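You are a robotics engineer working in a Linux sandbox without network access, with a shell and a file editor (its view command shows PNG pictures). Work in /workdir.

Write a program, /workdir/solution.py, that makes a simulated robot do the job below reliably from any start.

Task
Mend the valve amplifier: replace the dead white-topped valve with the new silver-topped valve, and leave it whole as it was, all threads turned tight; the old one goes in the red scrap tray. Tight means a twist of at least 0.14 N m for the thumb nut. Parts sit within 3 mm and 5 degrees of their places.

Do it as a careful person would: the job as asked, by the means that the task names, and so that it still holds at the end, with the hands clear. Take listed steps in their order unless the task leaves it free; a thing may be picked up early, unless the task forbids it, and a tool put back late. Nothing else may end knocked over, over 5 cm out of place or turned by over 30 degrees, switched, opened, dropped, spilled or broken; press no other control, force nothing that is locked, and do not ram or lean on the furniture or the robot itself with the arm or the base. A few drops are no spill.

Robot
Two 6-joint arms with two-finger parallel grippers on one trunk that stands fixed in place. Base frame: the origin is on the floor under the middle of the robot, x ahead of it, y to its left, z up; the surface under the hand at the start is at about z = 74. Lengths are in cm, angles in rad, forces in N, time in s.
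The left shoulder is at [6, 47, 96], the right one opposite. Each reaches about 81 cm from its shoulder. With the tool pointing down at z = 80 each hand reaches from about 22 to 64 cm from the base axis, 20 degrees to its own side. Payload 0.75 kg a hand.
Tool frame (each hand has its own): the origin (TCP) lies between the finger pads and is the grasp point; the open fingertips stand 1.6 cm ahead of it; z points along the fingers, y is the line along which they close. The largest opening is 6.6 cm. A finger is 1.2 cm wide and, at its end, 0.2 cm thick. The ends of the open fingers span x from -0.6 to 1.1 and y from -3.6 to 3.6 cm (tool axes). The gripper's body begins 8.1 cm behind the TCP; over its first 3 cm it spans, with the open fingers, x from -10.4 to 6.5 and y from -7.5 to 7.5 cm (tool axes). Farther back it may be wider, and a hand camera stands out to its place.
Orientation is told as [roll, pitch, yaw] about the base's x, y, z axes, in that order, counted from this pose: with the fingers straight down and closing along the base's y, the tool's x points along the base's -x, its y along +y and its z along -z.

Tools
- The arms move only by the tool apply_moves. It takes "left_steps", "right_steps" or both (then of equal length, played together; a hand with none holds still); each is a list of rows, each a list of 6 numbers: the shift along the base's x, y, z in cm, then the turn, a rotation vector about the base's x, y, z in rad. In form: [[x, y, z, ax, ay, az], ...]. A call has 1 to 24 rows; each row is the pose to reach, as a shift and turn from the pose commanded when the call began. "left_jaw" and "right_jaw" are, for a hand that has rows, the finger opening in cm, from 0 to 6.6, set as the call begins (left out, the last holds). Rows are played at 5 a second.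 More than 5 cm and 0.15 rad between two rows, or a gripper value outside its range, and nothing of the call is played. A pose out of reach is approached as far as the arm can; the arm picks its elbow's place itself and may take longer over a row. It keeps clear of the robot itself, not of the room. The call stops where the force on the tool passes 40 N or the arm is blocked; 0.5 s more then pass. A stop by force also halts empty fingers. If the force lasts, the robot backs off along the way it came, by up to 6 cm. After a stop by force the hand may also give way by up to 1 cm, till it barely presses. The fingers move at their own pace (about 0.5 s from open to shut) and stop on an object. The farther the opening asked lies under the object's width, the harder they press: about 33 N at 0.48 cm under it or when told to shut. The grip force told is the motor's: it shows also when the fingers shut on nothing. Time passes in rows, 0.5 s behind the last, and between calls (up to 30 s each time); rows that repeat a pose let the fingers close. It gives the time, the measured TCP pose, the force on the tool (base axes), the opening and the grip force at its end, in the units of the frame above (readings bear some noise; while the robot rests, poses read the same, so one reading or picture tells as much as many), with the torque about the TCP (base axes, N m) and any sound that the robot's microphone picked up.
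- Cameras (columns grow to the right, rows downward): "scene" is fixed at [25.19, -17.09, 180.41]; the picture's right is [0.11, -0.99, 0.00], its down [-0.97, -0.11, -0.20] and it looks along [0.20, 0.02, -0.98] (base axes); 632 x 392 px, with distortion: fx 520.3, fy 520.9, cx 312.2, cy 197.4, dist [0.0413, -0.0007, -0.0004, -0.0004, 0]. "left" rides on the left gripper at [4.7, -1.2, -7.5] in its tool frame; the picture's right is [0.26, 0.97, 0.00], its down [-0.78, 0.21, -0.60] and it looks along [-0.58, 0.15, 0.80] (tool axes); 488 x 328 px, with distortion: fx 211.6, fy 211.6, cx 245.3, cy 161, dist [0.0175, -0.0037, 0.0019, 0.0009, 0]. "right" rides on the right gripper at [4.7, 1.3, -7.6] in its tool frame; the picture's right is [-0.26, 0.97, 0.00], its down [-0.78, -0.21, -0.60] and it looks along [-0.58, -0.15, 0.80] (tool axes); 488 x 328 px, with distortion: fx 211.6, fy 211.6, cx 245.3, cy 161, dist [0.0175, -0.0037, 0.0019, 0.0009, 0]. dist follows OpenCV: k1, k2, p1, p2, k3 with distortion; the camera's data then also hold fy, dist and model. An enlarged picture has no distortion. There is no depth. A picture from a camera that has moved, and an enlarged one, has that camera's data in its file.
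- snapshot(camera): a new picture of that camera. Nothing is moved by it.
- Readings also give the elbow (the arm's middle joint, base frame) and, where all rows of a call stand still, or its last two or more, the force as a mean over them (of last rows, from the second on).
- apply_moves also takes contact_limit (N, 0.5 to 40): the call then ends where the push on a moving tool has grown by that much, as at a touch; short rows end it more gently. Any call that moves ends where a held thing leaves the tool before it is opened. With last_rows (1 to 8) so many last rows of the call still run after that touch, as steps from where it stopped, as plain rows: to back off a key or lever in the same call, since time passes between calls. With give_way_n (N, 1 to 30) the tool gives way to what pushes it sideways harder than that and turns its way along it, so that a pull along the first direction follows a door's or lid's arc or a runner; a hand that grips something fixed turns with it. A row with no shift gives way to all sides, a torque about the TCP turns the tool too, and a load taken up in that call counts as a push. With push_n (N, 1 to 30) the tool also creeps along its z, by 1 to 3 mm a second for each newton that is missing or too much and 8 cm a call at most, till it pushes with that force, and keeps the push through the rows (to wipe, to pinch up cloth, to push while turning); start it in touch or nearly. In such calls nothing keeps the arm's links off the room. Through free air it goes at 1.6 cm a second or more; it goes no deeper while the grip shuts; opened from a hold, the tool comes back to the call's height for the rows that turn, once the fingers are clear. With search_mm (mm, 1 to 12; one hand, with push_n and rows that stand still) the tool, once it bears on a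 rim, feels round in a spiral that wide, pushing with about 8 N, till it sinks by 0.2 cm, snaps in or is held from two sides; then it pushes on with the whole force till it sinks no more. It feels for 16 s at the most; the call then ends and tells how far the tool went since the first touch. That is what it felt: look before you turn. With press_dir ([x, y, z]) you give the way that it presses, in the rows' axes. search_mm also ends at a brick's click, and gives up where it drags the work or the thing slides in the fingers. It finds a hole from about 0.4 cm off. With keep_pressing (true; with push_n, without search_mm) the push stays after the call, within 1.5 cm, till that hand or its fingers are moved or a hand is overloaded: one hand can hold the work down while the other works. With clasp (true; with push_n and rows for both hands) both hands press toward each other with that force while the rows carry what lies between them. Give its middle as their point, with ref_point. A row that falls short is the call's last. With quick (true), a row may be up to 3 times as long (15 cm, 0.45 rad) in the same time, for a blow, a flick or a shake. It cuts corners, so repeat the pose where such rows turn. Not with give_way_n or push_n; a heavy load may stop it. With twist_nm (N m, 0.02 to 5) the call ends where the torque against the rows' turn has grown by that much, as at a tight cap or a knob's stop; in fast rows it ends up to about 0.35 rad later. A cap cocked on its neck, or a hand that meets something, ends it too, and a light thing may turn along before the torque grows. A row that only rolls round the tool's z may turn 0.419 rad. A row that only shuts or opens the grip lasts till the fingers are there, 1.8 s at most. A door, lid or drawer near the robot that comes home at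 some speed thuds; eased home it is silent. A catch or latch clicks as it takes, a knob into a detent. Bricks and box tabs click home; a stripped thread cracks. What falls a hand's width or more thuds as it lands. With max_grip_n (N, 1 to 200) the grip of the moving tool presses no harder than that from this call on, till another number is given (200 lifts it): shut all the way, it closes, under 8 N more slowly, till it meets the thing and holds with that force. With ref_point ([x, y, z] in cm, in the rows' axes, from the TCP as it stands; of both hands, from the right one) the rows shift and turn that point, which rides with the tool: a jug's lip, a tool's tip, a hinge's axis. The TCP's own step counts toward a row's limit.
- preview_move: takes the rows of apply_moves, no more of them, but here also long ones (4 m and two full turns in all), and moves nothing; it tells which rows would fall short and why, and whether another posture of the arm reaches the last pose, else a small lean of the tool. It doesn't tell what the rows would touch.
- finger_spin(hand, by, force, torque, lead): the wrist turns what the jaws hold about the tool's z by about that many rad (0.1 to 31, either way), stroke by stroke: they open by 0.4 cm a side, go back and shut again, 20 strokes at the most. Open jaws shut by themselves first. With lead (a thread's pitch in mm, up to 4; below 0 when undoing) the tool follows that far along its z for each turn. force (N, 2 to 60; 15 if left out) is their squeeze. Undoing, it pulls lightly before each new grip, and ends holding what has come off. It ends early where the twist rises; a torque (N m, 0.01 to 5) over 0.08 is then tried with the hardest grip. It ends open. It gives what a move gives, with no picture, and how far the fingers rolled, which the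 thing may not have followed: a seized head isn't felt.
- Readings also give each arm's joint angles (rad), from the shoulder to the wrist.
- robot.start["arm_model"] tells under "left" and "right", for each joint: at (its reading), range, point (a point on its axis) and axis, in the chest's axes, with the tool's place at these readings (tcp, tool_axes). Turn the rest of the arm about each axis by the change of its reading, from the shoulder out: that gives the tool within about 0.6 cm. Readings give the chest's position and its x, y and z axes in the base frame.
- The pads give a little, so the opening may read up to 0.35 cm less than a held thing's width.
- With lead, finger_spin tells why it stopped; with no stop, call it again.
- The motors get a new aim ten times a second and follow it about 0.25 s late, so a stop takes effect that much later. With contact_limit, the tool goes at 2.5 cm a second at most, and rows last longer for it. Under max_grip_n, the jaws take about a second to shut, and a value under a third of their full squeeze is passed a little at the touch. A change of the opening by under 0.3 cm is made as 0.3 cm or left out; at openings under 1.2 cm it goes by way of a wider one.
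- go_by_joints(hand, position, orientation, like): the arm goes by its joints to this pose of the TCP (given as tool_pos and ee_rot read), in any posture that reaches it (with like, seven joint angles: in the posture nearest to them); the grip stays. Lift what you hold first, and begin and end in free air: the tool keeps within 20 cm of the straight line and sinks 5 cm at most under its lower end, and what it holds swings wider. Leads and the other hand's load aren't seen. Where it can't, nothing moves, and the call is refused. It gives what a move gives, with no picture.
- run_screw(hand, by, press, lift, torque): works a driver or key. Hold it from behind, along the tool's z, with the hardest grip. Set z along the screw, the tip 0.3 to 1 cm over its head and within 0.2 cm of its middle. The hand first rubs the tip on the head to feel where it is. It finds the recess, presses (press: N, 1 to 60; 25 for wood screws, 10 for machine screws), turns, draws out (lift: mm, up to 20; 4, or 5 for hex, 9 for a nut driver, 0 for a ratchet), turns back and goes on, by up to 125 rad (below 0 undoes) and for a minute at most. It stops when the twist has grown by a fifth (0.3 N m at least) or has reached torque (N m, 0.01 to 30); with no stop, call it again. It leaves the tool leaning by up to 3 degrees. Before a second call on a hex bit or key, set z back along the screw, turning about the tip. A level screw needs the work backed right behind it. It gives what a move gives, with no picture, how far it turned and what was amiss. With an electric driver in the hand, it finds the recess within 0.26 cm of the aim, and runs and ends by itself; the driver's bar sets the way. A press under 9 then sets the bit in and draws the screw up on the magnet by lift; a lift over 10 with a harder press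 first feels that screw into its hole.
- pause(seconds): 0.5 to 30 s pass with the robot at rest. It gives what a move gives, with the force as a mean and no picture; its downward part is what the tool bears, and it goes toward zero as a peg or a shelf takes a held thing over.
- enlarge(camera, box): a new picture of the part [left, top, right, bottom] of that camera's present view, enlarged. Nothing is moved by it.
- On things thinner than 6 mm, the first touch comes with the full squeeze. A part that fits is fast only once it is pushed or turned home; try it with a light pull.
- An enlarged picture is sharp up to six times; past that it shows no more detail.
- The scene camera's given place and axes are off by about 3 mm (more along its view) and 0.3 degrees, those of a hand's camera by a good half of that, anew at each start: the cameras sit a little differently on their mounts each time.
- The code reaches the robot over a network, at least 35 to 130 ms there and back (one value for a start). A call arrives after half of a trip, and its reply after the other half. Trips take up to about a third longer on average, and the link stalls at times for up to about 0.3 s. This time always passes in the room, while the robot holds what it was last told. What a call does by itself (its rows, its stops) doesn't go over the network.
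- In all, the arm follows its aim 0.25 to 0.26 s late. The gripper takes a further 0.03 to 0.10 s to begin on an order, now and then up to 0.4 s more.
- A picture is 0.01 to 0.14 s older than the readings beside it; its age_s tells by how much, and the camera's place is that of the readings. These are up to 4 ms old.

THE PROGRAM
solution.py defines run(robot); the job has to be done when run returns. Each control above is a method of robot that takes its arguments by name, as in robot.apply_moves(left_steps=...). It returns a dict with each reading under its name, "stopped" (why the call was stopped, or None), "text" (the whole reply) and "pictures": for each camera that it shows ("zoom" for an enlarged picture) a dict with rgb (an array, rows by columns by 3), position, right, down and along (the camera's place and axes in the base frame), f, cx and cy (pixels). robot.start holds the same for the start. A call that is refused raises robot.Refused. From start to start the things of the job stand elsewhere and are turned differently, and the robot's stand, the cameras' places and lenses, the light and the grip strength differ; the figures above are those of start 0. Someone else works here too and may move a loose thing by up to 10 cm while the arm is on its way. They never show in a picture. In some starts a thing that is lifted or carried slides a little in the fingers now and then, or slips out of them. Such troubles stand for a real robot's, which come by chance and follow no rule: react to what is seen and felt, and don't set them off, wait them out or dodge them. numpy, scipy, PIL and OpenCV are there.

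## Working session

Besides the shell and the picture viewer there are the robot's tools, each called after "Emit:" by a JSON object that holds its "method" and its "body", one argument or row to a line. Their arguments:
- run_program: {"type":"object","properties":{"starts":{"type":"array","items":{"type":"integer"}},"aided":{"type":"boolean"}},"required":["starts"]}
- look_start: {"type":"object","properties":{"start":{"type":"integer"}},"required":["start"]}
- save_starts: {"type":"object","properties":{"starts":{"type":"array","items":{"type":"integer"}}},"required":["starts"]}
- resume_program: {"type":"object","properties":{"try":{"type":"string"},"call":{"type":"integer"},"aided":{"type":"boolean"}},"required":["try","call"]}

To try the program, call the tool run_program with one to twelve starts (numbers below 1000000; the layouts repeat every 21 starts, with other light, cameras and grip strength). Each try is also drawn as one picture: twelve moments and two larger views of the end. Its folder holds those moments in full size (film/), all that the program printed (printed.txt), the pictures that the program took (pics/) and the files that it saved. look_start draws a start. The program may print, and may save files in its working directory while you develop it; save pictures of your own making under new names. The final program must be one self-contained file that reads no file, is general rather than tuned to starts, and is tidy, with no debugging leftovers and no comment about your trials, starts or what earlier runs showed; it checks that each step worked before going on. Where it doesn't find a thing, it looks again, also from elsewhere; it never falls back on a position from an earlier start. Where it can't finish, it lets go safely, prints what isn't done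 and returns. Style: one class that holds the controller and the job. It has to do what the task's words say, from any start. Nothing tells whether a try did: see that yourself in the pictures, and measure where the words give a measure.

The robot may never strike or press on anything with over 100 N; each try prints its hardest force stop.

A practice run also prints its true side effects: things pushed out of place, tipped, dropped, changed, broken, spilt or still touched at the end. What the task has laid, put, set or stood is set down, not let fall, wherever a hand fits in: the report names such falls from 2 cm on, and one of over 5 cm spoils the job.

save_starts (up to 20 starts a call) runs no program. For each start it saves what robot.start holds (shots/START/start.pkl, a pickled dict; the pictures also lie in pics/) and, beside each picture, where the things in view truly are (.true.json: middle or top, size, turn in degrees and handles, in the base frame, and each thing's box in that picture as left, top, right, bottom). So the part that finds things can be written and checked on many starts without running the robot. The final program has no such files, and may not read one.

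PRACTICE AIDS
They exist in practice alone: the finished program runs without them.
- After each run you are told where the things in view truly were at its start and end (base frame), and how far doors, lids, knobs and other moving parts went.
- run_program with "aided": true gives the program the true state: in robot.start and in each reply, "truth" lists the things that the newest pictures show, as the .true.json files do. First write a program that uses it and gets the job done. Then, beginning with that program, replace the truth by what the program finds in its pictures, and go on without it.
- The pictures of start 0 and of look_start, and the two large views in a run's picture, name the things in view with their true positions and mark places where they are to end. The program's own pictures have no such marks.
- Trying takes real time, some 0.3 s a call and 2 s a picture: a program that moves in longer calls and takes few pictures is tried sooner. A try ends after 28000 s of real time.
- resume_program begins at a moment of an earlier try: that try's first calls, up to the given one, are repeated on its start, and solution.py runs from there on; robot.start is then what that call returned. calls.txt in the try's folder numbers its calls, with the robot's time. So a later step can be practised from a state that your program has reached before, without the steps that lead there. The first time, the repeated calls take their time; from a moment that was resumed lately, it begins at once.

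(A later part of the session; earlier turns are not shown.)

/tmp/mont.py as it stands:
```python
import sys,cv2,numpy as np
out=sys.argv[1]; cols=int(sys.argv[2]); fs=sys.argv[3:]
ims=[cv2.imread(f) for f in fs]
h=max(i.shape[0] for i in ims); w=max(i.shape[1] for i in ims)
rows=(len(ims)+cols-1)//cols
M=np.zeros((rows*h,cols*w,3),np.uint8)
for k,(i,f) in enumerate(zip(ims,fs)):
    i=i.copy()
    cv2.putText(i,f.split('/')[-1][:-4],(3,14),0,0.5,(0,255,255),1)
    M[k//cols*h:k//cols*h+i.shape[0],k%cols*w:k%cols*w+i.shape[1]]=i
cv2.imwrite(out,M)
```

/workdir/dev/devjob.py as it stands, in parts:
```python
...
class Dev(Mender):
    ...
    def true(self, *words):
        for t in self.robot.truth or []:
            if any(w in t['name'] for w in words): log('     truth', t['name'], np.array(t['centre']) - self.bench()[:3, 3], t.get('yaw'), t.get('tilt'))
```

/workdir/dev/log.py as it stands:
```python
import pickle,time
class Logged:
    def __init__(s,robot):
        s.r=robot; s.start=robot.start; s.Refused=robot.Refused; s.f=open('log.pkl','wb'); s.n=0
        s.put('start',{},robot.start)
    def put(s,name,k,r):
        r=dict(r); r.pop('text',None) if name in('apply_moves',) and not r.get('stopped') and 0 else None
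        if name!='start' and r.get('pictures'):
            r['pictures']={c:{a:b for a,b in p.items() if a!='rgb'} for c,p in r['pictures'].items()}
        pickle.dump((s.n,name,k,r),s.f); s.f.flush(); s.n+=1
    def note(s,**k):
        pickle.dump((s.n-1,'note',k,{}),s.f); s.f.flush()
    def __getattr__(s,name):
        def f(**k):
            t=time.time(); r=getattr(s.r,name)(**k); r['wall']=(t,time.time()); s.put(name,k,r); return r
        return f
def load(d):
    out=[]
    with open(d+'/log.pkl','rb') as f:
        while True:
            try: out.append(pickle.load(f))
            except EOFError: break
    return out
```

```bash
cd /workdir; cat runs/022_start16/log.txt
```

```text
[167s c98] ==== 3 undo the left nut
[167s c98] plan left nut 6.00 0.1s left [0.83 0.93 0.62 0.04 1.5  0.04] -> [-12.  16.   0.] [0.9  0.65 1.66 0.04 0.81 0.9 ]
  v29 locate l 0.80 n328 far 0.9 [-0.14 -0.1  -0.3 ] [0.5 0.3 0.4] 
  v30 spot left nut 0.55 n69 [ 0.01  7.79 13.57] by [ 0.01 -0.01  0.07] [-0. -0.  0.] 
  trim [-0.08  0.01 -0.48] -> [-0.04  0.02 -0.31] [-2.5 -2.2  0.1] 9 calls
  trim [-0.08 -0.3  -0.39] -> [ 0.06 -0.16  0.14] [-3.1 -2.7 -0.3] 6 calls
  trim [ 0.03 -0.13 -0.34] -> [-0.11 -0.04 -0.15] [-2.7 -2.2  0.2] 2 calls
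  trim [-0.27 -0.14 -0.39] -> [-0.01 -0.06  0.2 ] [-2.9 -2.4 -0.1] 2 calls
  trim [ 0.17 -0.01 -0.3 ] -> [ 0.17 -0.01 -0.3 ] [-2.7 -2.4  0.4] 0 calls
  trim [ 0.1   0.06 -0.64] -> [ 0.02 -0.1   0.2 ] [-3.3 -2.8 -0.1] 2 calls
  trim [ 0.06 -0.16  0.09] -> [ 0.06 -0.16  0.09] [-3.  -2.7  0.2] 0 calls
  trim [ 0.05 -0.21 -0.27] -> [-0.09  0.16 -0.29] [-2.  -2.1 -0. ] 1 calls
  trim [-0.22  0.25 -0.61] -> [ 0.   -0.01 -0.1 ] [-2.9 -2.6  0. ] 3 calls
[288s c149] grasp left nut 2.06 [ 2.7 -2.6  6.6]
  v31 locate l 0.86 n109 far 1.4 [ 0.05 -0.1   0.17] [0.4 0.2 0.7] 
  v31 inspect left nut 0.63 n41 [-0.08  0.01  0.07] [0. 1. 0.] 
[290s c151] height left nut seen 1.27 joints [ 0.11 -0.15  1.18] force [ 3.9 -3.6 -3.7]
[291s c152] plan left nut 1.08 0.0s left  -> [-12.  16.   0.] [0.89 0.66 1.64 0.09 0.84 0.85]
  v32 locate l 0.00 n0 far 0.0 [0. 0. 0.] [0. 0. 0.] BAD
  v32 inspect left nut 0.73 n41 [-0.04  0.    0.05] [-0. -0. -0.] 
[299s c156] release left nut off [ 0.02 -0.07  0.05] force [-6.3  7.5  9. ]
  v33 locate l 0.42 n8 far 0.6 [-0.08  0.19 -0.04] [0.2 0.1 0.2] BAD
  v34 spot left nut 0.53 n70 [-12.09  15.89   0.08] by [-0.09 -0.11  0.08] [-0.2  0.2  0. ] 
[302s c160] CHECKPOINT 4
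[302s c160] ==== 4 lift the cage off
[302s c160] plan cage 0.46 0.1s right [ 0.74  0.75  1.12  0.23  1.08 -0.92] -> [-17.   2.   0.] [ 1.04  0.51  1.69  0.22  0.68 -0.69]
  v35 locate r 0.75 n389 far 1.6 [ 0.11 -0.18 -0.06] [-0.1  0.1  0.4] 
  v36 spot cage 0.82 n100 [-0.02  0.01  3.79] by [-0.02  0.01 -0.01] [ 0.1  0.  -0.1] 
  trim [-0.1   0.05 -0.11] -> [-0.01 -0.02  0.13] [-0.2 -0.2  0.2] 4 calls
[319s c171] grasp cage 5.55 [5.5 4.1 7.7]
  v37 locate r 0.83 n125 far 1.3 [ 0.18 -0.07 -0.09] [-0.1  0.1 -0.1] 
  v37 inspect cage 0.17 n108 [-0.07 -0.    0.  ] [-0.1 -0.8 -0.2] BAD
[330s c177] release cage off [0.44 1.12 1.71] force [-1.1 -4.7 27.7]
     STOPPED: None ['time: 332.3', "right hand out of reach, approached as far as the arm can: row 1 (row 1: the arm can't take that pose from this posture; short by 0.0 cm and 0.052 rad)", "right joints allow a turn about the tool's z of: [3.665, -2.269]"]
[332s c178] RECOVER <run_path>.Trouble: the right arm was stopped (out of reach)
  v38 locate r 0.83 n131 far 0.8 [0.07 0.   0.  ] [0.  0.1 0. ] 
  v39 recognise cage 0.93 [-16.61   2.93   0.12] [ 0. -0.  1.] n105 0.6s
[332s c180] plan cage 0.09 0.1s right [ 1.11  0.68  1.34 -0.02  1.1  -0.46] -> [-17.   2.   0.] [ 1.11  0.65  1.4  -0.02  1.08 -0.46]
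  v40 locate r 0.79 n404 far 1.7 [ 0.15 -0.01  0.01] [0.1 0.3 0.1] 
  v41 spot cage 0.83 n125 [-16.61   2.79   0.16] by [ 0.   -0.13  0.16] [0.  0.  0.1] 
  trim [-0.07  0.1  -0.02] -> [ 0.05 -0.13 -0.38] [-0.4 -0.4  0.6] 6 calls
[347s c193] grasp cage 5.55 [-0.6 -1.6  1.4]
  v42 locate r 0.77 n130 far 1.0 [ 0.13 -0.06 -0.05] [-0.1  0.1  0.1] 
  v42 inspect cage 0.89 n129 [-0.06 -0.04 -0.04] [-0.3 -0.4  0.4] 
[353s c199] release cage off [-0.03  0.06  0.16] force [-3.4 -4.8 10.4]
  v43 locate r 0.74 n413 far 1.2 [ 0.04 -0.02  0.04] [0.2 0.3 0.1] 
  v44 spot cage 0.80 n126 [-17.15   1.99   0.06] by [-0.15 -0.01  0.06] [0.1 0.  0.3] 
[356s c203] CHECKPOINT 5
[356s c203] ==== 5 pull the right cap
[356s c203] plan right cap 0.55 0.3s right [ 0.76  0.73  1.08 -0.03  1.32 -0.8 ] -> [-17. -18.   0.] [ 0.84  0.39  2.2  -0.03  0.55  0.06]
  v45 locate r 0.75 n514 far 2.0 [-0.15  0.1  -0.01] [-0.4 -0.2 -0.3] 
  v46 spot right cap 0.73 n51 [-0.   -5.6  11.32] by [-0. -0.  0.] [-0.   0.1 -0. ] 
  trim [ 0.08 -0.15 -0.12] -> [0.08 0.01 0.08] [-0.2 -0.1  0.2] 4 calls
[368s c213] grasp right cap 1.34 [3.1 2.2 6.8]
     heard: pop call 116
  v47 locate r 0.77 n12 far 0.7 [0.1  0.03 0.08] [ 0.2 -0.1 -0.3] BAD
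  v47 inspect right cap 0.68 n25 [-0.   -0.01  0.  ] [-0.  -0.2  0. ] 
[378s c219] release right cap off [-0.2  -0.13 -0.09] force [-8.8 -8.7 14. ]
  v48 locate r 0.82 n63 far 2.0 [0.19 0.05 0.05] [-0.4  0.   0.1] 
  v49 spot right cap 0.61 n59 [-16.96 -18.14  -0.1 ] by [ 0.04 -0.14 -0.1 ] [ 0.1 -0.1  0. ] 
[381s c223] CHECKPOINT 6
[381s c223] ==== 6 pull the left cap
[381s c223] plan left cap 1.00 0.3s right [0.82 0.91 0.77 0.2  1.22 2.35] -> [-17. -23.   0.] [ 0.73  0.46  2.1  -0.04  0.86 -0.04]
  v50 locate r 0.79 n540 far 1.0 [-0.18  0.14 -0.05] [ 0.1  0.2 -0.1] 
  v51 spot left cap 0.66 n35 [-0.   5.6 11.3] by [-0.   -0.   -0.02] [ 0.  0. -0.] 
  trim [-0.    0.   -0.17] -> [-0.    0.   -0.17] [-0.  -0.2  0.1] 0 calls
[392s c229] grasp left cap 1.34 [2.3 3.2 6.2]
     heard: pop call 132
  v52 locate r 0.00 n0 far 0.0 [0. 0. 0.] [0. 0. 0.] BAD
  v52 inspect left cap 0.60 n27 [ 0.06 -0.    0.01] [ 0. -0.  0.] 
[406s c236] release left cap off [ 0.01 -0.02 -0.04] force [ 1.9 -0.3 14.8]
  v53 locate r 0.55 n3 far 0.2 [ 0.01 -0.02 -0.  ] [-0.  -0.  -0.1] BAD
  v54 spot left cap 0.53 n44 [-17.09 -23.08  -0.12] by [-0.09 -0.08 -0.12] [ 0.1 -0.1 -0. ] 
[409s c240] CHECKPOINT 7
[409s c240] ==== 7 lift the retainer off
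[409s c240] plan retainer 0.78 0.1s right [ 0.83  0.94  0.72 -0.02  1.47 -0.74] -> [-12. -33.   0.] [ 0.33  0.32  2.36 -0.02  0.45 -1.24]
  v55 locate r 0.79 n687 far 1.4 [-0.12  0.05  0.04] [ 0.1 -0.1 -0. ] 
  v56 spot retainer 0.81 n171 [ 0.    0.01 11.04] by [0.   0.01 0.02] [-0.  0.  0.] 
  trim [ 0.    0.02 -0.28] -> [0.01 0.03 0.29] [ 0.2 -0.2  0.1] 7 calls
[426s c253] grasp retainer 3.5 [12.9 14.5  0. ]
  v57 locate r 0.75 n7 far 1.4 [-0.04  0.08  0.14] [ 0.1 -0.2  0.6] BAD
  v57 inspect retainer 0.70 n151 [ 0.2  -0.01 -0.1 ] [ 0.  -0.6 -0.1] 
[437s c259] release retainer off [-0.1  -0.04 -0.13] force [-4.6 -3.   7.2]
  v58 locate r 0.76 n7 far 0.8 [-0.2  -0.05 -0.05] [-0.1  0.3  0.4] BAD
  v59 spot retainer 0.72 n174 [-12.1  -33.05  -0.1 ] by [-0.1  -0.05 -0.1 ] [ 0.4  0.1 -0.2] 
[440s c263] CHECKPOINT 8
[440s c263] ==== 8 put the dead valve in the tray
[440s c263] plan right valve 0.13 0.2s right [ 0.8   0.87  0.95 -0.02  1.3  -0.77] -> [-10.71   7.31  19.37] [ 1.27  0.49  2.15 -2.57  1.11  0.52]
  v60 locate r 0.61 n676 far 0.7 [-0.04  0.05 -0.14] [-0.1  0.  -0.1] 
  v61 spot right valve 0.58 n92 [-0.03 -2.41  4.51] by [-0.03 -0.01  0.31] [-0.   0.1 -0. ] 
  trim [-0.04 -0.07 -0.13] -> [-0.04 -0.07 -0.13] [-0.3  0.2  0.1] 0 calls
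[451s c269] grasp right valve 2.7 [5.7 6.3 7. ]
     heard: pop call 172
  v62 locate r 0.73 n153 far 2.5 [-0.25 -0.4  -0.46] [-0.9  0.6  0.4] 
  v62 inspect right valve 0.83 n72 [0.13 0.   0.03] [ 0.1 -0.6 -0. ] 
  v63 locate l 0.72 n360 far 2.3 [0.   0.16 0.51] [-0.   0.5  0.3] 
  v64 spot right valve 0.63 n91 [-11.     7.69  19.54] by [0.13 0.65 0.54] [-0.9  0.9 -0.4] 
  trim [-0.03 -0.09 -0.15] -> [-0.03  0.05 -0.16] [ 0.4  0.1 -0.3] 6 calls
[479s c287] grasp right valve 2.82 [-1.3  2.5  1. ]
  v65 locate l 0.69 n152 far 1.6 [ 0.15  0.07 -0.24] [-0.2 -0.2 -0.2] 
  v65 inspect right valve 0.60 n87 [-0.12 -0.    0.19] [-0.2  0.7 -0.7] 
  v65 spot tray 0.70 n64 [ 0.36 23.33 -0.12] by [ 0.13  0.01 -0.12] [0.1 0.  1.2] 
[492s c293] plan right valve 0.48 0.0s left  -> [ 0.31 26.18  1.77] [ 0.49  0.66  1.65  0.35  0.71 -1.3 ]
  v66 locate l 0.76 n86 far 1.9 [ 0.34 -0.04 -0.17] [-0.  -0.4 -0.8] 
  v66 inspect right valve 0.59 n87 [-0.12 -0.01  0.2 ] [-0.1  0.6 -0.5] 
[498s c297] release right valve off [ 0.12 -0.1   0.15] force [-2.   2.1 10.3]
  v67 locate l 0.71 n140 far 0.7 [ 0.04 -0.06 -0.08] [-0.1 -0.1 -0.2] 
  v68 spot right valve 0.68 n107 [ 0.54 25.89  1.82] by [ 0.22 -0.29  0.04] [-0.3 -0.   0.2] 
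[500s c301] CHECKPOINT 9
[500s c301] ==== 9 plug the new valve in
[500s c301] plan new valve 0.08 0.2s right [ 0.48  0.51  1.7  -0.02  0.92 -0.04] -> [ 0.  -2.4  4.2] [ 0.8   0.87  0.95 -0.02  1.3  -0.77]
  v69 locate r 0.52 n248 far 1.8 [0.05 0.09 0.04] [-0.2 -0.  -0.4] 
  v70 spot new valve 0.54 n88 [ -0.12 -22.06   2.34] by [ 0.05  0.01 -0.03] [ 0.  -0.3  0. ] 
  trim [-0.05 -0.02 -0.05] -> [-0.05 -0.02 -0.05] [0.1 0.1 0.4] 0 calls
[512s c308] grasp new valve 2.7 [4.  0.7 5.7]
  v71 locate r 0.72 n405 far 0.5 [-0.03  0.01 -0.03] [ 0.  -0.1 -0. ] 
  v72 inspect new valve 0.64 n136 [-0.02  0.01  0.01] [-0.   0.2 -0. ] 
  v73 locate r 0.68 n415 far 0.8 [ 0.03 -0.03  0.06] [-0.  -0.1 -0.2] 
  v74 inspect new valve 0.61 n148 [-0.05  0.    0.08] [0.2 0.4 0. ] 
  trim [-0.   -0.07  0.41] -> [0.14 0.22 0.4 ] [ 0.5 -0.2 -0. ] 7 calls
  v75 locate r 0.74 n252 far 0.2 [-0.01  0.02 -0.02] [ 0.1 -0.  -0. ] 
  v75 inspect new valve 0.60 n71 [-0.03  0.    0.01] [ 0.   0.7 -0. ] 
[531s c326] height new valve seen 1.72 joints [0.25 0.33 1.67] force [-10.   -9.2   4.8]
  v76 locate r 0.73 n414 far 0.3 [0.01 0.01 0.  ] [ 0.  -0.1 -0. ] 
  v77 inspect new valve 0.57 n147 [-0.03  0.01  0.04] [ 0.1  0.3 -0. ] 
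  trim [ 0.09 -0.08  0.42] -> [0.1  0.07 0.52] [ 0.  -0.3 -0.1] 5 calls
  v78 locate r 0.72 n252 far 0.2 [-0.03  0.02  0.03] [-0.   0.1  0. ] 
  v78 inspect new valve 0.62 n71 [ 0.   -0.   -0.01] [0.1 0.2 0. ] 
[541s c337] height new valve seen 1.36 joints [-0.01 -0.06  1.27] force [-7.6 -7.7  4.8]
  v79 locate r 0.74 n398 far 0.5 [ 0.02  0.01 -0.04] [ 0.  -0.  -0.1] 
  v80 inspect new valve 0.64 n150 [-0.03  0.    0.06] [ 0. -0. -0.] 
  trim [-0.24 -0.03  0.34] -> [0.11 0.15 0.38] [ 0.1 -0.3  0.1] 4 calls
  v81 locate r 0.75 n242 far 0.3 [-0.04  0.    0.06] [ 0.1 -0.   0. ] 
  v81 inspect new valve 0.59 n71 [ 0.01 -0.    0.05] [ 0.1 -0.6 -0. ] 
[550s c347] height new valve seen 1.68 joints [0.26 0.17 1.61] force [-2.9 -3.   6.7]
  v82 locate r 0.74 n398 far 0.6 [-0.05 -0.01  0.04] [-0.1  0.   0. ] 
  v83 inspect new valve 0.63 n150 [-0.02  0.    0.05] [ 0.  -0.1 -0. ] 
  trim [0.05 0.04 0.49] -> [-0.   -0.04  0.22] [-0.1  0.  -0.2] 7 calls
  v84 locate r 0.75 n257 far 0.2 [ 0.01 -0.    0.06] [ 0.1  0.  -0.1] 
  v84 inspect new valve 0.63 n72 [-0.01  0.    0.06] [ 0.1 -0.2 -0. ] 
[561s c360] height new valve seen 1.45 joints [-0.1  -0.04  1.4 ] force [-4.1 -3.1  3.9]
  v85 locate r 0.73 n393 far 0.3 [-0.01  0.02 -0.01] [ 0.  -0.  -0.1] 
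  v86 inspect new valve 0.60 n144 [-0.03  0.01  0.05] [ 0.  -0.1 -0. ] 
  trim [ 0.08 -0.24  0.47] -> [0.1  0.09 0.29] [ 0.1 -0.3 -0. ] 5 calls
  v87 locate r 0.75 n247 far 0.2 [-0.01 -0.03 -0.03] [ 0.  0. -0.] 
  v87 inspect new valve 0.62 n70 [-0.    0.    0.07] [ 0.1 -0.6 -0. ] 
[571s c371] height new valve seen 1.66 joints [0.2  0.27 1.7 ] force [-1.8 -0.9  8.9]
  v88 locate r 0.74 n403 far 0.4 [ 0.02 -0.02 -0.05] [-0.   0.1 -0. ] 
  v89 inspect new valve 0.61 n146 [-0.03  0.01  0.08] [ 0.2 -0.  -0. ] 
  trim [-0.05  0.02  0.26] -> [0.13 0.11 0.32] [ 0.  -0.3 -0. ] 6 calls
  v90 locate r 0.76 n246 far 0.4 [-0.04  0.08  0.13] [ 0.1 -0.1  0. ] 
  v90 inspect new valve 0.59 n70 [-0.02  0.    0.08] [ 0.1  0.1 -0. ] 
[581s c383] height new valve seen 1.65 joints [ 0.3  -0.03  1.52] force [-1.  -0.6  8.7]
  v91 locate r 0.75 n405 far 0.4 [0.03 0.02 0.04] [-0.  -0.1 -0. ] 
  v92 inspect new valve 0.63 n150 [-0.04  0.    0.06] [ 0.   0.1 -0. ] 
  trim [ 0.03 -0.02  0.49] -> [0.03 0.08 0.34] [-0.  -0.2 -0.1] 6 calls
  v93 locate r 0.75 n255 far 0.2 [-0.05 -0.02 -0.01] [-0.   0.1 -0. ] 
  v93 inspect new valve 0.63 n72 [-0.01 -0.    0.05] [ 0.1 -0.2  0. ] 
[592s c395] height new valve seen 1.32 joints [0.01 0.   1.32] force [0.  0.3 4. ]
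  v94 locate r 0.70 n398 far 0.4 [ 0.02 -0.04 -0.04] [-0.   0.  -0.1] 
  v95 inspect new valve 0.64 n149 [-0.    0.    0.02] [-0.1 -0.4 -0. ] 
  trim [-0.26  0.09  0.48] -> [0.17 0.13 0.24] [ 0.1 -0.3  0.3] 7 calls
  v96 locate r 0.77 n238 far 0.4 [-0.08  0.08  0.05] [ 0.1 -0.   0.1] 
  v96 inspect new valve 0.60 n72 [-0.02  0.01  0.06] [ 0.  -0.4 -0. ] 
[603s c408] height new valve seen 1.65 joints [0.34 0.01 1.64] force [-5.5 -5.4  7. ]
  v97 locate r 0.74 n396 far 0.4 [-0.04  0.    0.04] [-0.   0.  -0.1] 
  v98 inspect new valve 0.62 n147 [-0.02  0.    0.03] [-0. -0. -0.] 
  trim [-0.42 -0.06  0.55] -> [0.2  0.11 0.32] [ 0.2 -0.1  0.2] 7 calls
  v99 locate r 0.75 n237 far 0.3 [ 0.    0.02 -0.04] [ 0.1 -0.1  0. ] 
  v99 inspect new valve 0.58 n70 [-0.03  0.01  0.05] [ 0.   0.2 -0. ] 
[614s c421] height new valve seen 1.66 joints [0.38 0.09 1.72] force [1.9 1.4 7.9]
  v100 locate r 0.73 n406 far 0.3 [-0.    0.03 -0.  ] [-0. -0.  0.] 
  v101 inspect new valve 0.60 n142 [-0.05  0.01  0.07] [-0.   0.7 -0. ] 
  trim [-0.15 -0.2   0.48] -> [0.1  0.06 0.5 ] [ 0.2 -0.1 -0. ] 8 calls
  v102 locate r 0.76 n247 far 0.3 [ 0.03 -0.05 -0.04] [ 0.  -0.1 -0.1] 
  v102 inspect new valve 0.63 n71 [ 0.01 -0.01 -0.01] [-0.1 -0.1  0. ] 
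[627s c435] height new valve seen 1.72 joints [0.47 0.36 1.69] force [-10.   -9.7   6.9]
  v103 locate r 0.74 n405 far 0.5 [-0.03  0.05  0.06] [ 0.  -0.1 -0. ] 
  v104 inspect new valve 0.59 n142 [-0.01  0.01 -0.01] [-0.1  0.2 -0. ] 
  trim [ 0.04 -0.33  0.46] -> [0.03 0.06 0.29] [ 0.4 -0.2  0.1] 3 calls
  v105 locate r 0.72 n252 far 0.4 [ 0.04 -0.02  0.07] [ 0.1 -0.1 -0.1] 
  v105 inspect new valve 0.64 n72 [ 0.07  0.01 -0.04] [-0.3  3.  -0. ] 
[635s c444] height new valve seen 1.45 joints [-0.07  0.46  1.35] force [-10.7 -11.3   7.3]
  v106 locate r 0.70 n432 far 0.5 [ 0.   -0.02  0.01] [ 0.  -0.  -0.1] 
  v107 inspect new valve 0.53 n147 [-0.04 -0.01 -0.02] [-0.   1.6  0. ] 
  trim [ 0.31 -0.06  0.49] -> [0.08 0.04 0.33] [ 1.5  0.2 -0.1] 1 calls
  v108 locate r 0.74 n264 far 0.4 [-0.04  0.01 -0.07] [-0.  0.  0.] 
  v108 inspect new valve 0.57 n70 [ 0.04 -0.   -0.02] [0.2 2.  0. ] 
[640s c451] height new valve seen 1.38 joints [-0.    0.13  1.45] force [-6.9 -7.4  4.6]
  v109 locate r 0.72 n423 far 0.4 [-0.02  0.03  0.  ] [-0. -0. -0.] 
  v110 inspect new valve 0.59 n148 [ 0.01  0.01 -0.01] [ 0.1  1.9 -0. ] 
  trim [ 0.31 -0.11  0.37] -> [ 0.14 -0.09  0.18] [0.5 1.1 0.2] 6 calls
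  v111 locate r 0.74 n253 far 0.3 [ 0.07 -0.03  0.04] [ 0.1 -0.2  0. ] 
  v111 inspect new valve 0.56 n71 [ 0.02  0.   -0.02] [0.1 1.7 0. ] 
[650s c463] height new valve seen 1.51 joints [-0.21  0.02  1.47] force [ 1.2 -0.9  5.5]
  v112 locate r 0.72 n415 far 0.4 [-0.01 -0.03 -0.04] [-0.   0.1 -0.1] 
  v113 inspect new valve 0.59 n148 [-0.01  0.01 -0.  ] [ 0.2  2.1 -0. ] 
  trim [0.33 0.03 0.45] -> [0.1  0.22 0.44] [ 0.4 -0.1  0.1] 7 calls
  v114 locate r 0.73 n261 far 0.4 [0.06 0.01 0.11] [ 0.1 -0.2  0.1] 
  v114 inspect new valve 0.60 n70 [ 0.02  0.01 -0.  ] [ 0.1  1.7 -0. ] 
[661s c476] height new valve seen 1.36 joints [-0.14 -0.02  1.25] force [3.  1.  7.7]
  v115 locate r 0.72 n412 far 0.5 [0.06 0.01 0.09] [ 0.1 -0.1 -0. ] 
  v116 inspect new valve 0.58 n148 [ 0.01  0.01 -0.01] [ 0.1  1.9 -0. ] 
  trim [0.32 0.19 0.56] -> [0.12 0.19 0.35] [-0.5  0.1  0.3] 6 calls
  v117 locate r 0.74 n254 far 0.3 [-0.02 -0.03 -0.09] [-0.1  0.   0. ] 
< truncated lines 206-362 >
...calls
  v196 locate r 0.69 n253 far 0.4 [ 0.   -0.   -0.02] [-0.  -0.1 -0.1] 
  v196 inspect new valve 0.74 n70 [ 0.01  0.01 -0.03] [ 0.   1.5 -0. ] 
[925s c772] height new valve seen 1.47 joints [-0.06 -0.01  1.47] force [-6.5 -7.6  5. ]
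  v197 locate r 0.65 n439 far 0.8 [ 0.04 -0.    0.02] [ 0.   0.  -0.1] 
  v198 inspect new valve 0.72 n146 [-0.03  0.01 -0.02] [-0.   1.9 -0. ] 
  trim [ 0.15 -0.03  0.41] -> [0.15 0.13 0.41] [ 0.7 -0.2  0.1] 2 calls
  v199 locate r 0.67 n259 far 0.6 [-0.07 -0.02 -0.03] [-0.1 -0.   0. ] 
  v199 inspect new valve 0.72 n70 [ 0.    0.01 -0.03] [ 0.1  1.5 -0. ] 
[932s c780] height new valve seen 1.41 joints [0.09 0.07 1.43] force [-8.8 -8.5  7.3]
  v200 locate r 0.67 n423 far 0.4 [-0.01 -0.01  0.01] [-0.   0.   0.1] 
  v201 inspect new valve 0.73 n146 [-0.03  0.01 -0.02] [-0.   1.9 -0. ] 
  trim [0.   0.14 0.51] -> [0.24 0.3  0.49] [ 0.4 -0.5  0.1] 7 calls
  v202 locate r 0.66 n257 far 0.3 [-0.03 -0.05  0.01] [-0.2  0.  -0.1] 
  v202 inspect new valve 0.72 n70 [ 0.    0.01 -0.03] [ 0.1  1.5 -0. ] 
[943s c793] height new valve seen 1.41 joints [0.05 0.12 1.39] force [ 4.5  4.7 10.1]
  v203 locate r 0.67 n411 far 1.4 [-0.06  0.01  0.  ] [-0.2  0.2 -0.2] 
  v204 inspect new valve 0.74 n140 [-0.02  0.01 -0.02] [ 0.   1.7 -0. ] 
  trim [0.04 0.11 0.5 ] -> [0.04 0.11 0.5 ] [ 0.3  0.2 -0.1] 0 calls
  v205 locate r 0.69 n253 far 0.6 [ 0.02 -0.02 -0.02] [ 0.  -0.2 -0.1] 
  v205 inspect new valve 0.74 n70 [ 0.    0.01 -0.04] [ 0.1  1.5 -0. ] 
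[948s c799] height new valve seen 1.47 joints [-0.07  0.03  1.48] force [ 2.8  2.1 11.6]
  v206 locate r 0.66 n451 far 0.6 [ 0.02 -0.01  0.02] [ 0.1  0.  -0. ] 
  v207 inspect new valve 0.72 n148 [-0.03  0.01 -0.02] [ 0.1  1.9 -0. ] 
  trim [-0.02  0.03  0.3 ] -> [0.15 0.08 0.63] [ 0.1 -0.1 -0.1] 3 calls
  v208 locate r 0.68 n256 far 0.4 [-0.04 -0.07 -0.03] [-0.2 -0.  -0. ] 
  v208 inspect new valve 0.75 n71 [-0.01  0.01 -0.02] [ 0.1  1.7 -0. ] 
[957s c808] height new valve seen 1.73 joints [ 0.25 -0.02  1.75] force [ 0.9  3.3 13.6]
  v209 locate r 0.66 n423 far 1.0 [-0.03  0.03  0.05] [-0.1  0.1  0.1] 
  v210 inspect new valve 0.74 n141 [-0.02  0.01 -0.02] [ 0.1  1.7 -0. ] 
  trim [-0.35  0.03  0.56] -> [0.05 0.09 0.35] [-0.3 -0.3 -0.2] 7 calls
  v211 locate r 0.67 n258 far 0.3 [-0.03 -0.08 -0.1 ] [-0.1  0.1 -0.2] 
  v211 inspect new valve 0.71 n69 [-0.01  0.01 -0.02] [ 0.3  0.4 -0. ] 
[968s c821] height new valve seen 1.44 joints [0.12 0.25 1.53] force [-8.6 -5.9  8.5]
  v212 locate r 0.68 n421 far 0.8 [-0.01 -0.05  0.  ] [-0.2  0.2 -0.1] 
  v213 inspect new valve 0.74 n139 [-0.02  0.02 -0.02] [ 0.4  0.6 -0. ] 
  trim [-0.26 -0.09  0.48] -> [-0.02  0.07  0.29] [-0.4  0.1 -0.1] 5 calls
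  v214 locate r 0.68 n259 far 0.3 [-0.05 -0.04 -0.09] [-0.1  0.  -0.1] 
  v214 inspect new valve 0.73 n69 [-0.03  0.01 -0.01] [ 0.3  0.2 -0. ] 
[978s c832] height new valve seen 1.42 joints [0.11 0.16 1.52] force [-7.5 -7.   7.3]
  v215 locate r 0.67 n421 far 0.8 [ 0.   -0.06 -0.01] [-0.1  0.2 -0.1] 
  v216 inspect new valve 0.75 n138 [-0.02  0.01 -0.02] [ 0.5  0.  -0. ] 
  trim [-0.   -0.12  0.47] -> [0.07 0.09 0.51] [-0.  -0.2  0.1] 3 calls
  v217 locate r 0.68 n265 far 0.5 [-0.01 -0.03  0.  ] [-0.  -0.2  0. ] 
  v217 inspect new valve 0.75 n69 [-0.02  0.01 -0.02] [ 0.3  0.1 -0. ] 
[986s c841] height new valve seen 1.72 joints [-0.02  0.38  1.72] force [-5.2 -6.   9. ]
  v218 locate r 0.67 n432 far 0.4 [-0.01 -0.03 -0.04] [-0.1  0.1 -0.1] 
  v219 inspect new valve 0.73 n138 [-0.03  0.01 -0.01] [ 0.4  0.1 -0. ] 
  trim [ 0.26 -0.24  0.52] -> [0.17 0.16 0.76] [ 0.2 -0.2  0. ] 3 calls
  v220 locate r 0.68 n257 far 0.8 [-0.09  0.02  0.05] [ 0.  -0.2  0.1] 
  v220 inspect new valve 0.74 n69 [-0.02  0.   -0.02] [ 0.3  0.1 -0. ] 
[994s c850] height new valve seen 1.71 joints [-0.16  0.24  1.66] force [-8.8 -9.5 10.2]
  v221 locate r 0.66 n440 far 0.5 [-0.03 -0.02  0.02] [-0.1  0.1  0. ] 
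  v222 inspect new valve 0.73 n141 [-0.03  0.01 -0.02] [ 0.4  0.2 -0. ] 
  trim [ 0.38 -0.12  0.48] -> [0.14 0.26 0.28] [1.2 1.  0.1] 6 calls
  v223 locate r 0.68 n255 far 0.5 [ 0.04 -0.06  0.04] [-0.  -0.2 -0.1] 
  v223 inspect new valve 0.73 n69 [-0.02  0.   -0.02] [ 0.3  0.1 -0. ] 
[1004s c862] height new valve seen 1.72 joints [-0.29  0.34  1.68] force [-5.  -6.1  7.2]
  v224 locate r 0.67 n437 far 0.6 [-0.03  0.01  0.07] [ 0.   0.1 -0.1] 
  v225 inspect new valve 0.72 n141 [-0.02  0.01 -0.03] [ 0.4 -0.  -0. ] 
  trim [0.4  0.2  0.46] -> [0.14 0.04 0.39] [-0.4  0.5  0.1] 1 calls
  v226 locate r 0.69 n262 far 0.6 [-0.01 -0.05 -0.02] [-0.  -0.1  0. ] 
  v226 inspect new valve 0.76 n69 [-0.01  0.01 -0.02] [ 0.3  0.2 -0. ] 
[1010s c869] height new valve seen 1.65 joints [-0.17  0.    1.68] force [ 0.8 -0.3  6.9]
  v227 locate r 0.62 n424 far 2.3 [-0.03 -0.06 -0.05] [-0.1 -0.3  0.3] 
  v228 inspect new valve 0.74 n139 [-0.02  0.01 -0.02] [ 0.4  0.1 -0. ] 
  trim [0.16 0.3  0.39] -> [0.1  0.12 0.26] [ 0.1 -0.1  0. ] 6 calls
  v229 locate r 0.69 n258 far 0.6 [ 0.02 -0.05 -0.  ] [-0.   0.2 -0.3] 
  v229 inspect new valve 0.73 n69 [-0.02  0.01 -0.02] [ 0.3  0.3 -0. ] 
[1021s c881] height new valve seen 1.52 joints [-0.02  0.01  1.52] force [-8.5 -7.4  3.6]
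  v230 locate r 0.68 n425 far 2.1 [ 0.03 -0.05 -0.02] [-0.   0.4 -0.4] 
  v231 inspect new valve 0.73 n139 [-0.02  0.01 -0.02] [ 0.3  0.3 -0. ] 
  trim [0.09 0.22 0.56] -> [0.06 0.11 0.33] [-0.3  0.4  0.1] 2 calls
  v232 locate r 0.67 n263 far 0.8 [-0.09  0.04  0.02] [-0.1 -0.1  0.2] 
  v232 inspect new valve 0.72 n69 [-0.02  0.01 -0.02] [ 0.2  0.3 -0. ] 
[1028s c889] height new valve seen 1.43 joints [ 0.07 -0.02  1.4 ] force [-3.1 -4.8  5.6]
  v233 locate r 0.68 n422 far 0.7 [-0.05  0.01 -0.03] [-0.1  0.1  0.1] 
  v234 inspect new valve 0.75 n138 [-0.02  0.01 -0.02] [ 0.3  0.1 -0. ] 
  trim [-0.28  0.35  0.58] -> [-0.26  0.04  0.26] [-1.   0.1  0. ] 6 calls
  v235 locate r 0.68 n261 far 0.4 [-0.05 -0.03 -0.03] [-0.1 -0.1  0. ] 
  v235 inspect new valve 0.74 n69 [-0.02  0.01 -0.01] [ 0.2  0.3 -0. ] 
[1038s c901] height new valve seen 1.56 joints [-0.   -0.05  1.6 ] force [-1.4 -2.   5.6]
  v236 locate r 0.67 n421 far 0.8 [-0.01 -0.05  0.04] [-0.1  0.1 -0.2] 
  v237 inspect new valve 0.74 n138 [-0.02  0.01 -0.03] [ 0.3  0.2 -0. ] 
  trim [-0.28  0.24  0.62] -> [-0.12  0.13  0.17] [-1.1 -1.3  0.2] 6 calls
  v238 locate r 0.67 n261 far 0.8 [-0.09  0.04 -0.01] [ 0.  -0.2  0.3] 
  v238 inspect new valve 0.74 n69 [-0.01  0.01 -0.02] [ 0.2  0.2 -0. ] 
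[1048s c913] height new valve seen 1.50 joints [0.15 0.03 1.51] force [-1.5  1.7 10.3]
[1051s c915] RECOVER <run_path>.Trouble: the new valve does not go onto its seat
[1051s c915] plan new valve 0.13 0.0s right  -> [ 0.  -2.4  4.2] [ 0.79  0.86  0.97 -0.02  1.28 -0.78]
  v239 locate r 0.74 n416 far 3.3 [-0.17 -0.13  0.01] [-0.  -0.1  0.1] 
  v240 inspect new valve 0.63 n134 [0.02 0.01 0.09] [-0.1  0.2 -0. ] 
  v241 locate r 0.72 n413 far 0.7 [ 0.01 -0.02 -0.  ] [ 0.1 -0.1 -0. ] 
  v242 inspect new valve 0.61 n141 [0.01 0.   0.09] [-0.   0.5 -0. ] 
  trim [0.1  0.12 1.  ] -> [-0.06  0.03  0.09] [-0.5  0.2  0.1] 9 calls
  v243 locate r 0.75 n254 far 0.4 [-0.01 -0.01  0.01] [ 0.1 -0.1  0.1] 
  v243 inspect new valve 0.59 n67 [0.05 0.01 0.08] [ 0.1 -0.1 -0. ] 
[1073s c934] height new valve seen 1.51 joints [-0.06  0.03  1.49] force [-4.4 -4.1  8. ]
  v244 locate r 0.73 n397 far 1.2 [-0.07 -0.01  0.02] [0.1 0.  0. ] 
  v245 inspect new valve 0.60 n145 [0.01 0.   0.08] [-0.   0.6 -0. ] 
  trim [ 0.01 -0.01  0.55] -> [0.06 0.12 0.29] [-0.9  0.1 -0.1] 3 calls
  v246 locate r 0.75 n247 far 0.3 [ 0.01 -0.01 -0.01] [-0.  -0.1  0. ] 
  v246 inspect new valve 0.62 n67 [0.05 0.01 0.09] [ 0.  -0.3 -0. ] 
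[1081s c943] height new valve seen 1.49 joints [-0.04  0.02  1.52] force [-1.  -0.7  9.8]
  v247 locate r 0.73 n391 far 0.9 [ 0.   -0.07 -0.05] [-0.1 -0.   0.1] 
  v248 inspect new valve 0.61 n137 [0.02 0.01 0.08] [-0.1  0.3 -0. ] 
  trim [0.11 0.07 1.43] -> [0.12 0.17 0.76] [ 0.2 -0.2 -0.2] 4 calls
  v249 locate r 0.76 n248 far 0.6 [-0.05  0.06  0.16] [ 0.2 -0.1  0. ] 
  v249 inspect new valve 0.58 n68 [0.05 0.01 0.07] [-0.   0.1 -0. ] 
[1090s c953] height new valve seen 1.52 joints [-0.   -0.01  1.35] force [-5.1 -5.  16.8]
  v250 locate r 0.72 n409 far 0.8 [-0.02  0.04  0.05] [ 0.1 -0.1  0.1] 
  v251 inspect new valve 0.62 n139 [0.01 0.01 0.07] [-0.2  0.8 -0. ] 
  trim [0.37 0.33 1.46] -> [0.1  0.06 0.53] [-0.1 -0.1 -0.1] 3 calls
  v252 locate r 0.74 n258 far 0.3 [-0.01 -0.02  0.02] [-0.  -0.1  0. ] 
  v252 inspect new valve 0.62 n68 [0.03 0.01 0.11] [ 0.2  0.  -0. ] 
[1098s c962] height new valve seen 1.46 joints [-0.08 -0.07  1.47] force [-7.8 -6.8 11.3]
  v253 locate r 0.75 n390 far 0.8 [-0.03 -0.05 -0.02] [-0. -0. -0.] 
  v254 inspect new valve 0.59 n147 [ 0.  -0.   0.1] [0.  0.5 0. ] 
  trim [ 0.1  -0.2   0.56] -> [0.02 0.12 0.47] [-0.   0.4 -0. ] 2 calls
  v255 locate r 0.76 n256 far 0.3 [-0.01  0.02  0.04] [ 0.1 -0.1  0. ] 
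  v255 inspect new valve 0.61 n69 [ 0.05 -0.    0.01] [-0.1  0.1  0. ] 
[1106s c970] height new valve seen 1.83 joints [0.07 0.27 1.7 ] force [-2.7 -2.2 13.2]
  v256 locate r 0.73 n404 far 0.6 [-0.03  0.    0.05] [-0.  -0.   0.1] 
  v257 inspect new valve 0.62 n139 [-0.    0.01  0.1 ] [-0.1  0.3 -0. ] 
  trim [0.22 0.45 1.35] -> [-0.02  0.11  0.11] [-0.2  0.2 -0.3] 10 calls
  v258 locate r 0.75 n254 far 0.3 [-0.01  0.05  0.07] [ 0.1 -0.2  0.1] 
  v258 inspect new valve 0.62 n67 [0.02 0.01 0.12] [ 0.2 -0.1 -0. ] 
[1121s c986] height new valve seen 1.45 joints [-0.08 -0.1   1.4 ] force [-7.5 -8.2  5.8]
  v259 locate r 0.74 n395 far 0.9 [ 0.   -0.02 -0.01] [ 0.1 -0.1  0.1] 
  v260 inspect new valve 0.59 n141 [-0.02  0.01  0.13] [-0.   0.5 -0. ] 
  trim [ 0.19 -0.09  0.58] -> [0.17 0.34 1.21] [ 0.4 -0.2  0.5] 8 calls
  v261 locate r 0.74 n251 far 0.4 [-0.01 -0.02  0.07] [ 0.1 -0.1 -0. ] 
  v261 inspect new valve 0.61 n70 [0.02 0.   0.05] [-0.   0.2 -0. ] 
[1134s c1000] height new valve seen 1.80 joints [-0.14  0.34  1.64] force [-8.6 -8.2 15.7]
  v262 locate r 0.65 n405 far 0.9 [-0.07  0.02  0.  ] [-0.1 -0.1  0. ] 
  v263 inspect new valve 0.58 n146 [-0.02  0.01  0.1 ] [ 0.1  0.6 -0. ] 
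  trim [-0.09 -0.01  0.35] -> [-0.1  -0.03  0.27] [-0.5  0.5  0.3] 7 calls
  v264 locate r 0.76 n250 far 0.3 [-0.01  0.05  0.08] [ 0.2 -0.   0.1] 
  v264 inspect new valve 0.60 n69 [0.03 0.   0.07] [-0.  -0.3 -0. ] 
[1145s c1013] height new valve seen 1.50 joints [-0.   -0.09  1.39] force [-9.9 -9.5  4.6]
  v265 locate r 0.73 n396 far 0.7 [ 0.07 -0.01  0.08] [ 0.1 -0.2  0.1] 
  v266 inspect new valve 0.62 n139 [-0.01  0.01  0.11] [-0.1  0.2 -0. ] 
  trim [-0.06  0.13  1.29] -> [0.14 0.04 0.42] [-0.3  0.2  0. ] 5 calls
  v267 locate r 0.75 n243 far 0.4 [-0.03  0.01 -0.01] [ 0.1 -0.  -0. ] 
  v267 inspect new valve 0.60 n69 [ 0.04 -0.    0.06] [-0.1 -0.1  0. ] 
[1156s c1024] height new valve seen 1.76 joints [0.44 0.23 1.72] force [-5.1 -6.3 11.7]
  v268 locate r 0.74 n394 far 0.5 [-0.04  0.01 -0.01] [0.  0.  0.1] 
  v269 inspect new valve 0.62 n145 [0.   0.   0.13] [ 0.  0. -0.] 
  trim [-0.21 -0.21  0.37] -> [0.06 0.08 0.33] [-0.2  0.2 -0.2] 5 calls
  v270 locate r 0.73 n245 far 0.4 [-0.04  0.03 -0.03] [ 0.1 -0.   0.1] 
  v270 inspect new valve 0.58 n68 [ 0.05 -0.    0.01] [-0.1  0.4  0. ] 
[1167s c1035] height new valve seen 1.82 joints [0.23 0.32 1.73] force [ 2.8  3.6 15.6]
  v271 locate r 0.65 n382 far 1.7 [-0.02 -0.02 -0.01] [ 0.1 -0.2 -0. ] 
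  v272 inspect new valve 0.58 n147 [-0.    0.    0.13] [-0.1  0.6 -0. ] 
  trim [ 0.13 -0.29  0.32] -> [0.04 0.02 0.36] [-0.6  0.1  0.2] 8 calls
  v273 locate r 0.74 n256 far 0.1 [-0.    0.04  0.04] [ 0.1 -0.   0.1] 
  v273 inspect new valve 0.60 n68 [ 0.05 -0.    0.02] [-0.1  0.3  0. ] 
[1180s c1049] height new valve seen 1.81 joints [0.07 0.27 1.67] force [-4.1 -5.9 14.4]
  v274 locate r 0.72 n404 far 0.6 [-0.    0.04 -0.03] [-0.   0.   0.1] 
  v275 inspect new valve 0.59 n145 [ 0.01 -0.    0.05] [-0.2  0.7 -0. ] 
  trim [ 0.2  -0.07  0.49] -> [ 0.02 -0.    0.43] [-0.3  0.4  0.3] 8 calls
  v276 locate r 0.75 n250 far 0.2 [-0.06 -0.01 -0.02] [-0.1  0.1  0. ] 
  v276 inspect new valve 0.62 n69 [ 0.04 -0.    0.05] [-0.1  0.3  0. ] 
[1192s c1063] height new valve seen 1.80 joints [-0.12  0.24  1.83] force [ 3.3  3.9 15.4]
  v277 locate r 0.72 n396 far 0.5 [-0.04  0.03 -0.01] [0.1 0.  0.1] 
  v278 inspect new valve 0.60 n138 [0.01 0.   0.07] [-0.2  0.5 -0. ] 
  trim [0.54 0.09 1.11] -> [ 0.16 -0.08  0.13] [-0.1  0.4 -0.1] 9 calls
  v279 locate r 0.75 n254 far 0.3 [ 0.01 -0.    0.08] [-0.1 -0.1  0.1] 
  v279 inspect new valve 0.60 n67 [0.03 0.01 0.1 ] [ 0.2  0.3 -0. ] 
[1206s c1078] height new valve seen 1.46 joints [-0.11  0.02  1.41] force [ -9.4 -10.1   5.8]
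  v280 locate r 0.74 n403 far 0.2 [0.01 0.01 0.03] [ 0.  -0.1  0.1] 
  v281 inspect new valve 0.57 n147 [0.   0.   0.08] [-0.1  0.7 -0. ] 
  trim [0.36 0.15 0.6 ] -> [0.12 0.01 0.28] [-1.   0.8 -0. ] 4 calls
  v282 locate r 0.76 n248 far 0.2 [ 0.02  0.03 -0.01] [ 0.1 -0.  -0.1] 
  v282 inspect new valve 0.59 n69 [0.05 0.   0.07] [-0.  -0.1  0. ] 
[1215s c1088] height new valve seen 1.58 joints [-0.14 -0.09  1.58] force [2.9 2.  5.1]
  v283 locate r 0.73 n401 far 0.3 [ 0.02  0.01 -0.02] [ 0. -0. -0.] 
  v284 inspect new valve 0.59 n145 [0.01 0.   0.08] [-0.1  0.5 -0. ] 
  trim [0.22 0.32 0.46] -> [0.01 0.11 0.32] [-1.3  0.6 -0. ] 1 calls
  v285 locate r 0.77 n245 far 0.3 [ 0.04 -0.02  0.06] [ 0. -0. -0.] 
  v285 inspect new valve 0.62 n68 [0.   0.01 0.13] [ 0.1 -0.2 -0. ] 
[1221s c1095] height new valve seen 1.46 joints [-0.12 -0.09  1.46] force [-5.3 -4.4  4.6]
  v286 locate r 0.74 n389 far 0.7 [-0.06  0.02 -0.08] [-0.1  0.1  0.1] 
  v287 inspect new valve 0.58 n146 [-0.01  0.    0.1 ] [ 0.1  0.3 -0. ] 
  trim [-0.    0.2   0.41] -> [0.17 0.06 0.57] [-0.3  0.   0.1] 7 calls
  v288 locate r 0.77 n248 far 0.4 [ 0.07 -0.02  0.11] [ 0.2 -0.1 -0.1] 
  v288 inspect new valve 0.56 n69 [ 0.02 -0.    0.09] [ 0.1 -0.1  0. ] 
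[1233s c1108] height new valve seen 1.73 joints [ 0.14 -0.26  1.61] force [-10.6  -9.3   9. ]
  v289 locate r 0.72 n383 far 0.3 [-0.01 -0.02 -0.05] [-0.   0.   0.1] 
  v290 inspect new valve 0.59 n146 [-0.    0.01  0.09] [ 0.  0. -0.] 
  trim [-0.03  0.35  0.61] -> [-0.08 -0.07  0.26] [-0.1  0.9  0.1] 8 calls
  v291 locate r 0.75 n239 far 0.4 [0.03 0.   0.09] [ 0.2 -0.1 -0. ] 
  v291 inspect new valve 0.52 n69 [-0.02  0.01  0.11] [-0.   0.1 -0. ] 
[1245s c1122] height new valve seen 1.71 joints [ 0.14 -0.2   1.64] force [-8.5 -9.5 11.7]
  v292 locate r 0.72 n404 far 0.3 [0.02 0.03 0.04] [ 0.1 -0.1  0. ] 
  v293 inspect new valve 0.60 n146 [-0.01  0.    0.1 ] [ 0.   0.1 -0. ] 
  trim [-0.21  0.24  0.51] -> [0.01 0.09 0.31] [-0.4 -0.5 -0.2] 1 calls
  v294 locate r 0.76 n231 far 0.3 [ 0.01 -0.02  0.04] [ 0.  -0.   0.1] 
  v294 inspect new valve 0.55 n69 [0.   0.01 0.09] [-0.   0.1 -0. ] 
[1252s c1129] height new valve seen 1.74 joints [ 0.36 -0.02  1.69] force [ 0.5  1.5 10.4]
[1254s c1131] RECOVER <run_path>.Trouble: the new valve does not go onto its seat
```

```bash
cd /workdir; python3 /tmp/mont.py /tmp/m.png 2 runs/022_start16/v071.png runs/022_start16/v072.png runs/022_start16/i072.jpg runs/022_start16/v074.png runs/022_start16/p061.jpg runs/022_start16/d069.jpg
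```

```text
(no output)
```

View /tmp/m.png

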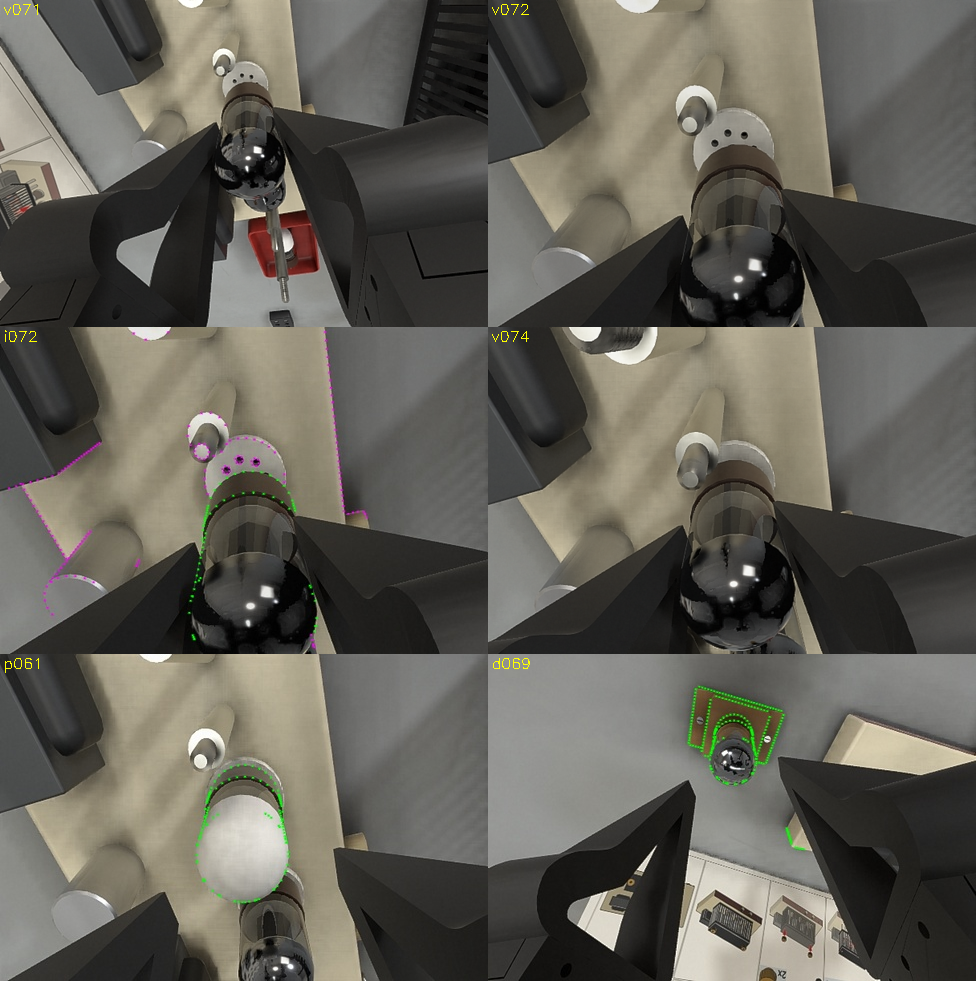

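```bash
cd /workdir; python3 - <<'E'
import sys; sys.path.insert(0,'dev')
from log import load
from job import *
np.set_printoptions(precision=3, suppress=True, linewidth=200)
L=load('/workdir/runs/022_start16')
last=None
for n,name,k,r in L[-14:]:
    if name=='note' and 'tool' in k: print(n,'valve',(k['tool']@k['grip'])[:3,3],'tool',k['tool'][:3,3])
    if name=='apply_moves': print(n,r['right_tool_pos'])
import json,glob
for t in json.load(open(glob.glob('shots/16/pics/*scene*true.json')[0])):
    if 'valve' in str(t): print(t)
E
python3 /tmp/mont.py /tmp/m.png 2 runs/022_start16/v062.png runs/022_start16/v063.png runs/022_start16/v064.png runs/022_start16/v068.png
```

```text
1026 [45.73, -7.01, 85.03]
1027 valve [ 0.048 -2.278  6.045] tool [ 0.066 -2.352 11.031]
1028 valve [ 0.048 -2.278  6.045] tool [ 0.066 -2.352 11.031]
1029 [45.93, -7.16, 84.86]
1030 [45.97, -7.14, 84.84]
1031 valve [ 0.345 -2.402  5.889] tool [ 0.304 -2.433 10.857]
1032 [45.63, -7.25, 86.03]
1033 [45.87, -6.94, 85.98]
```

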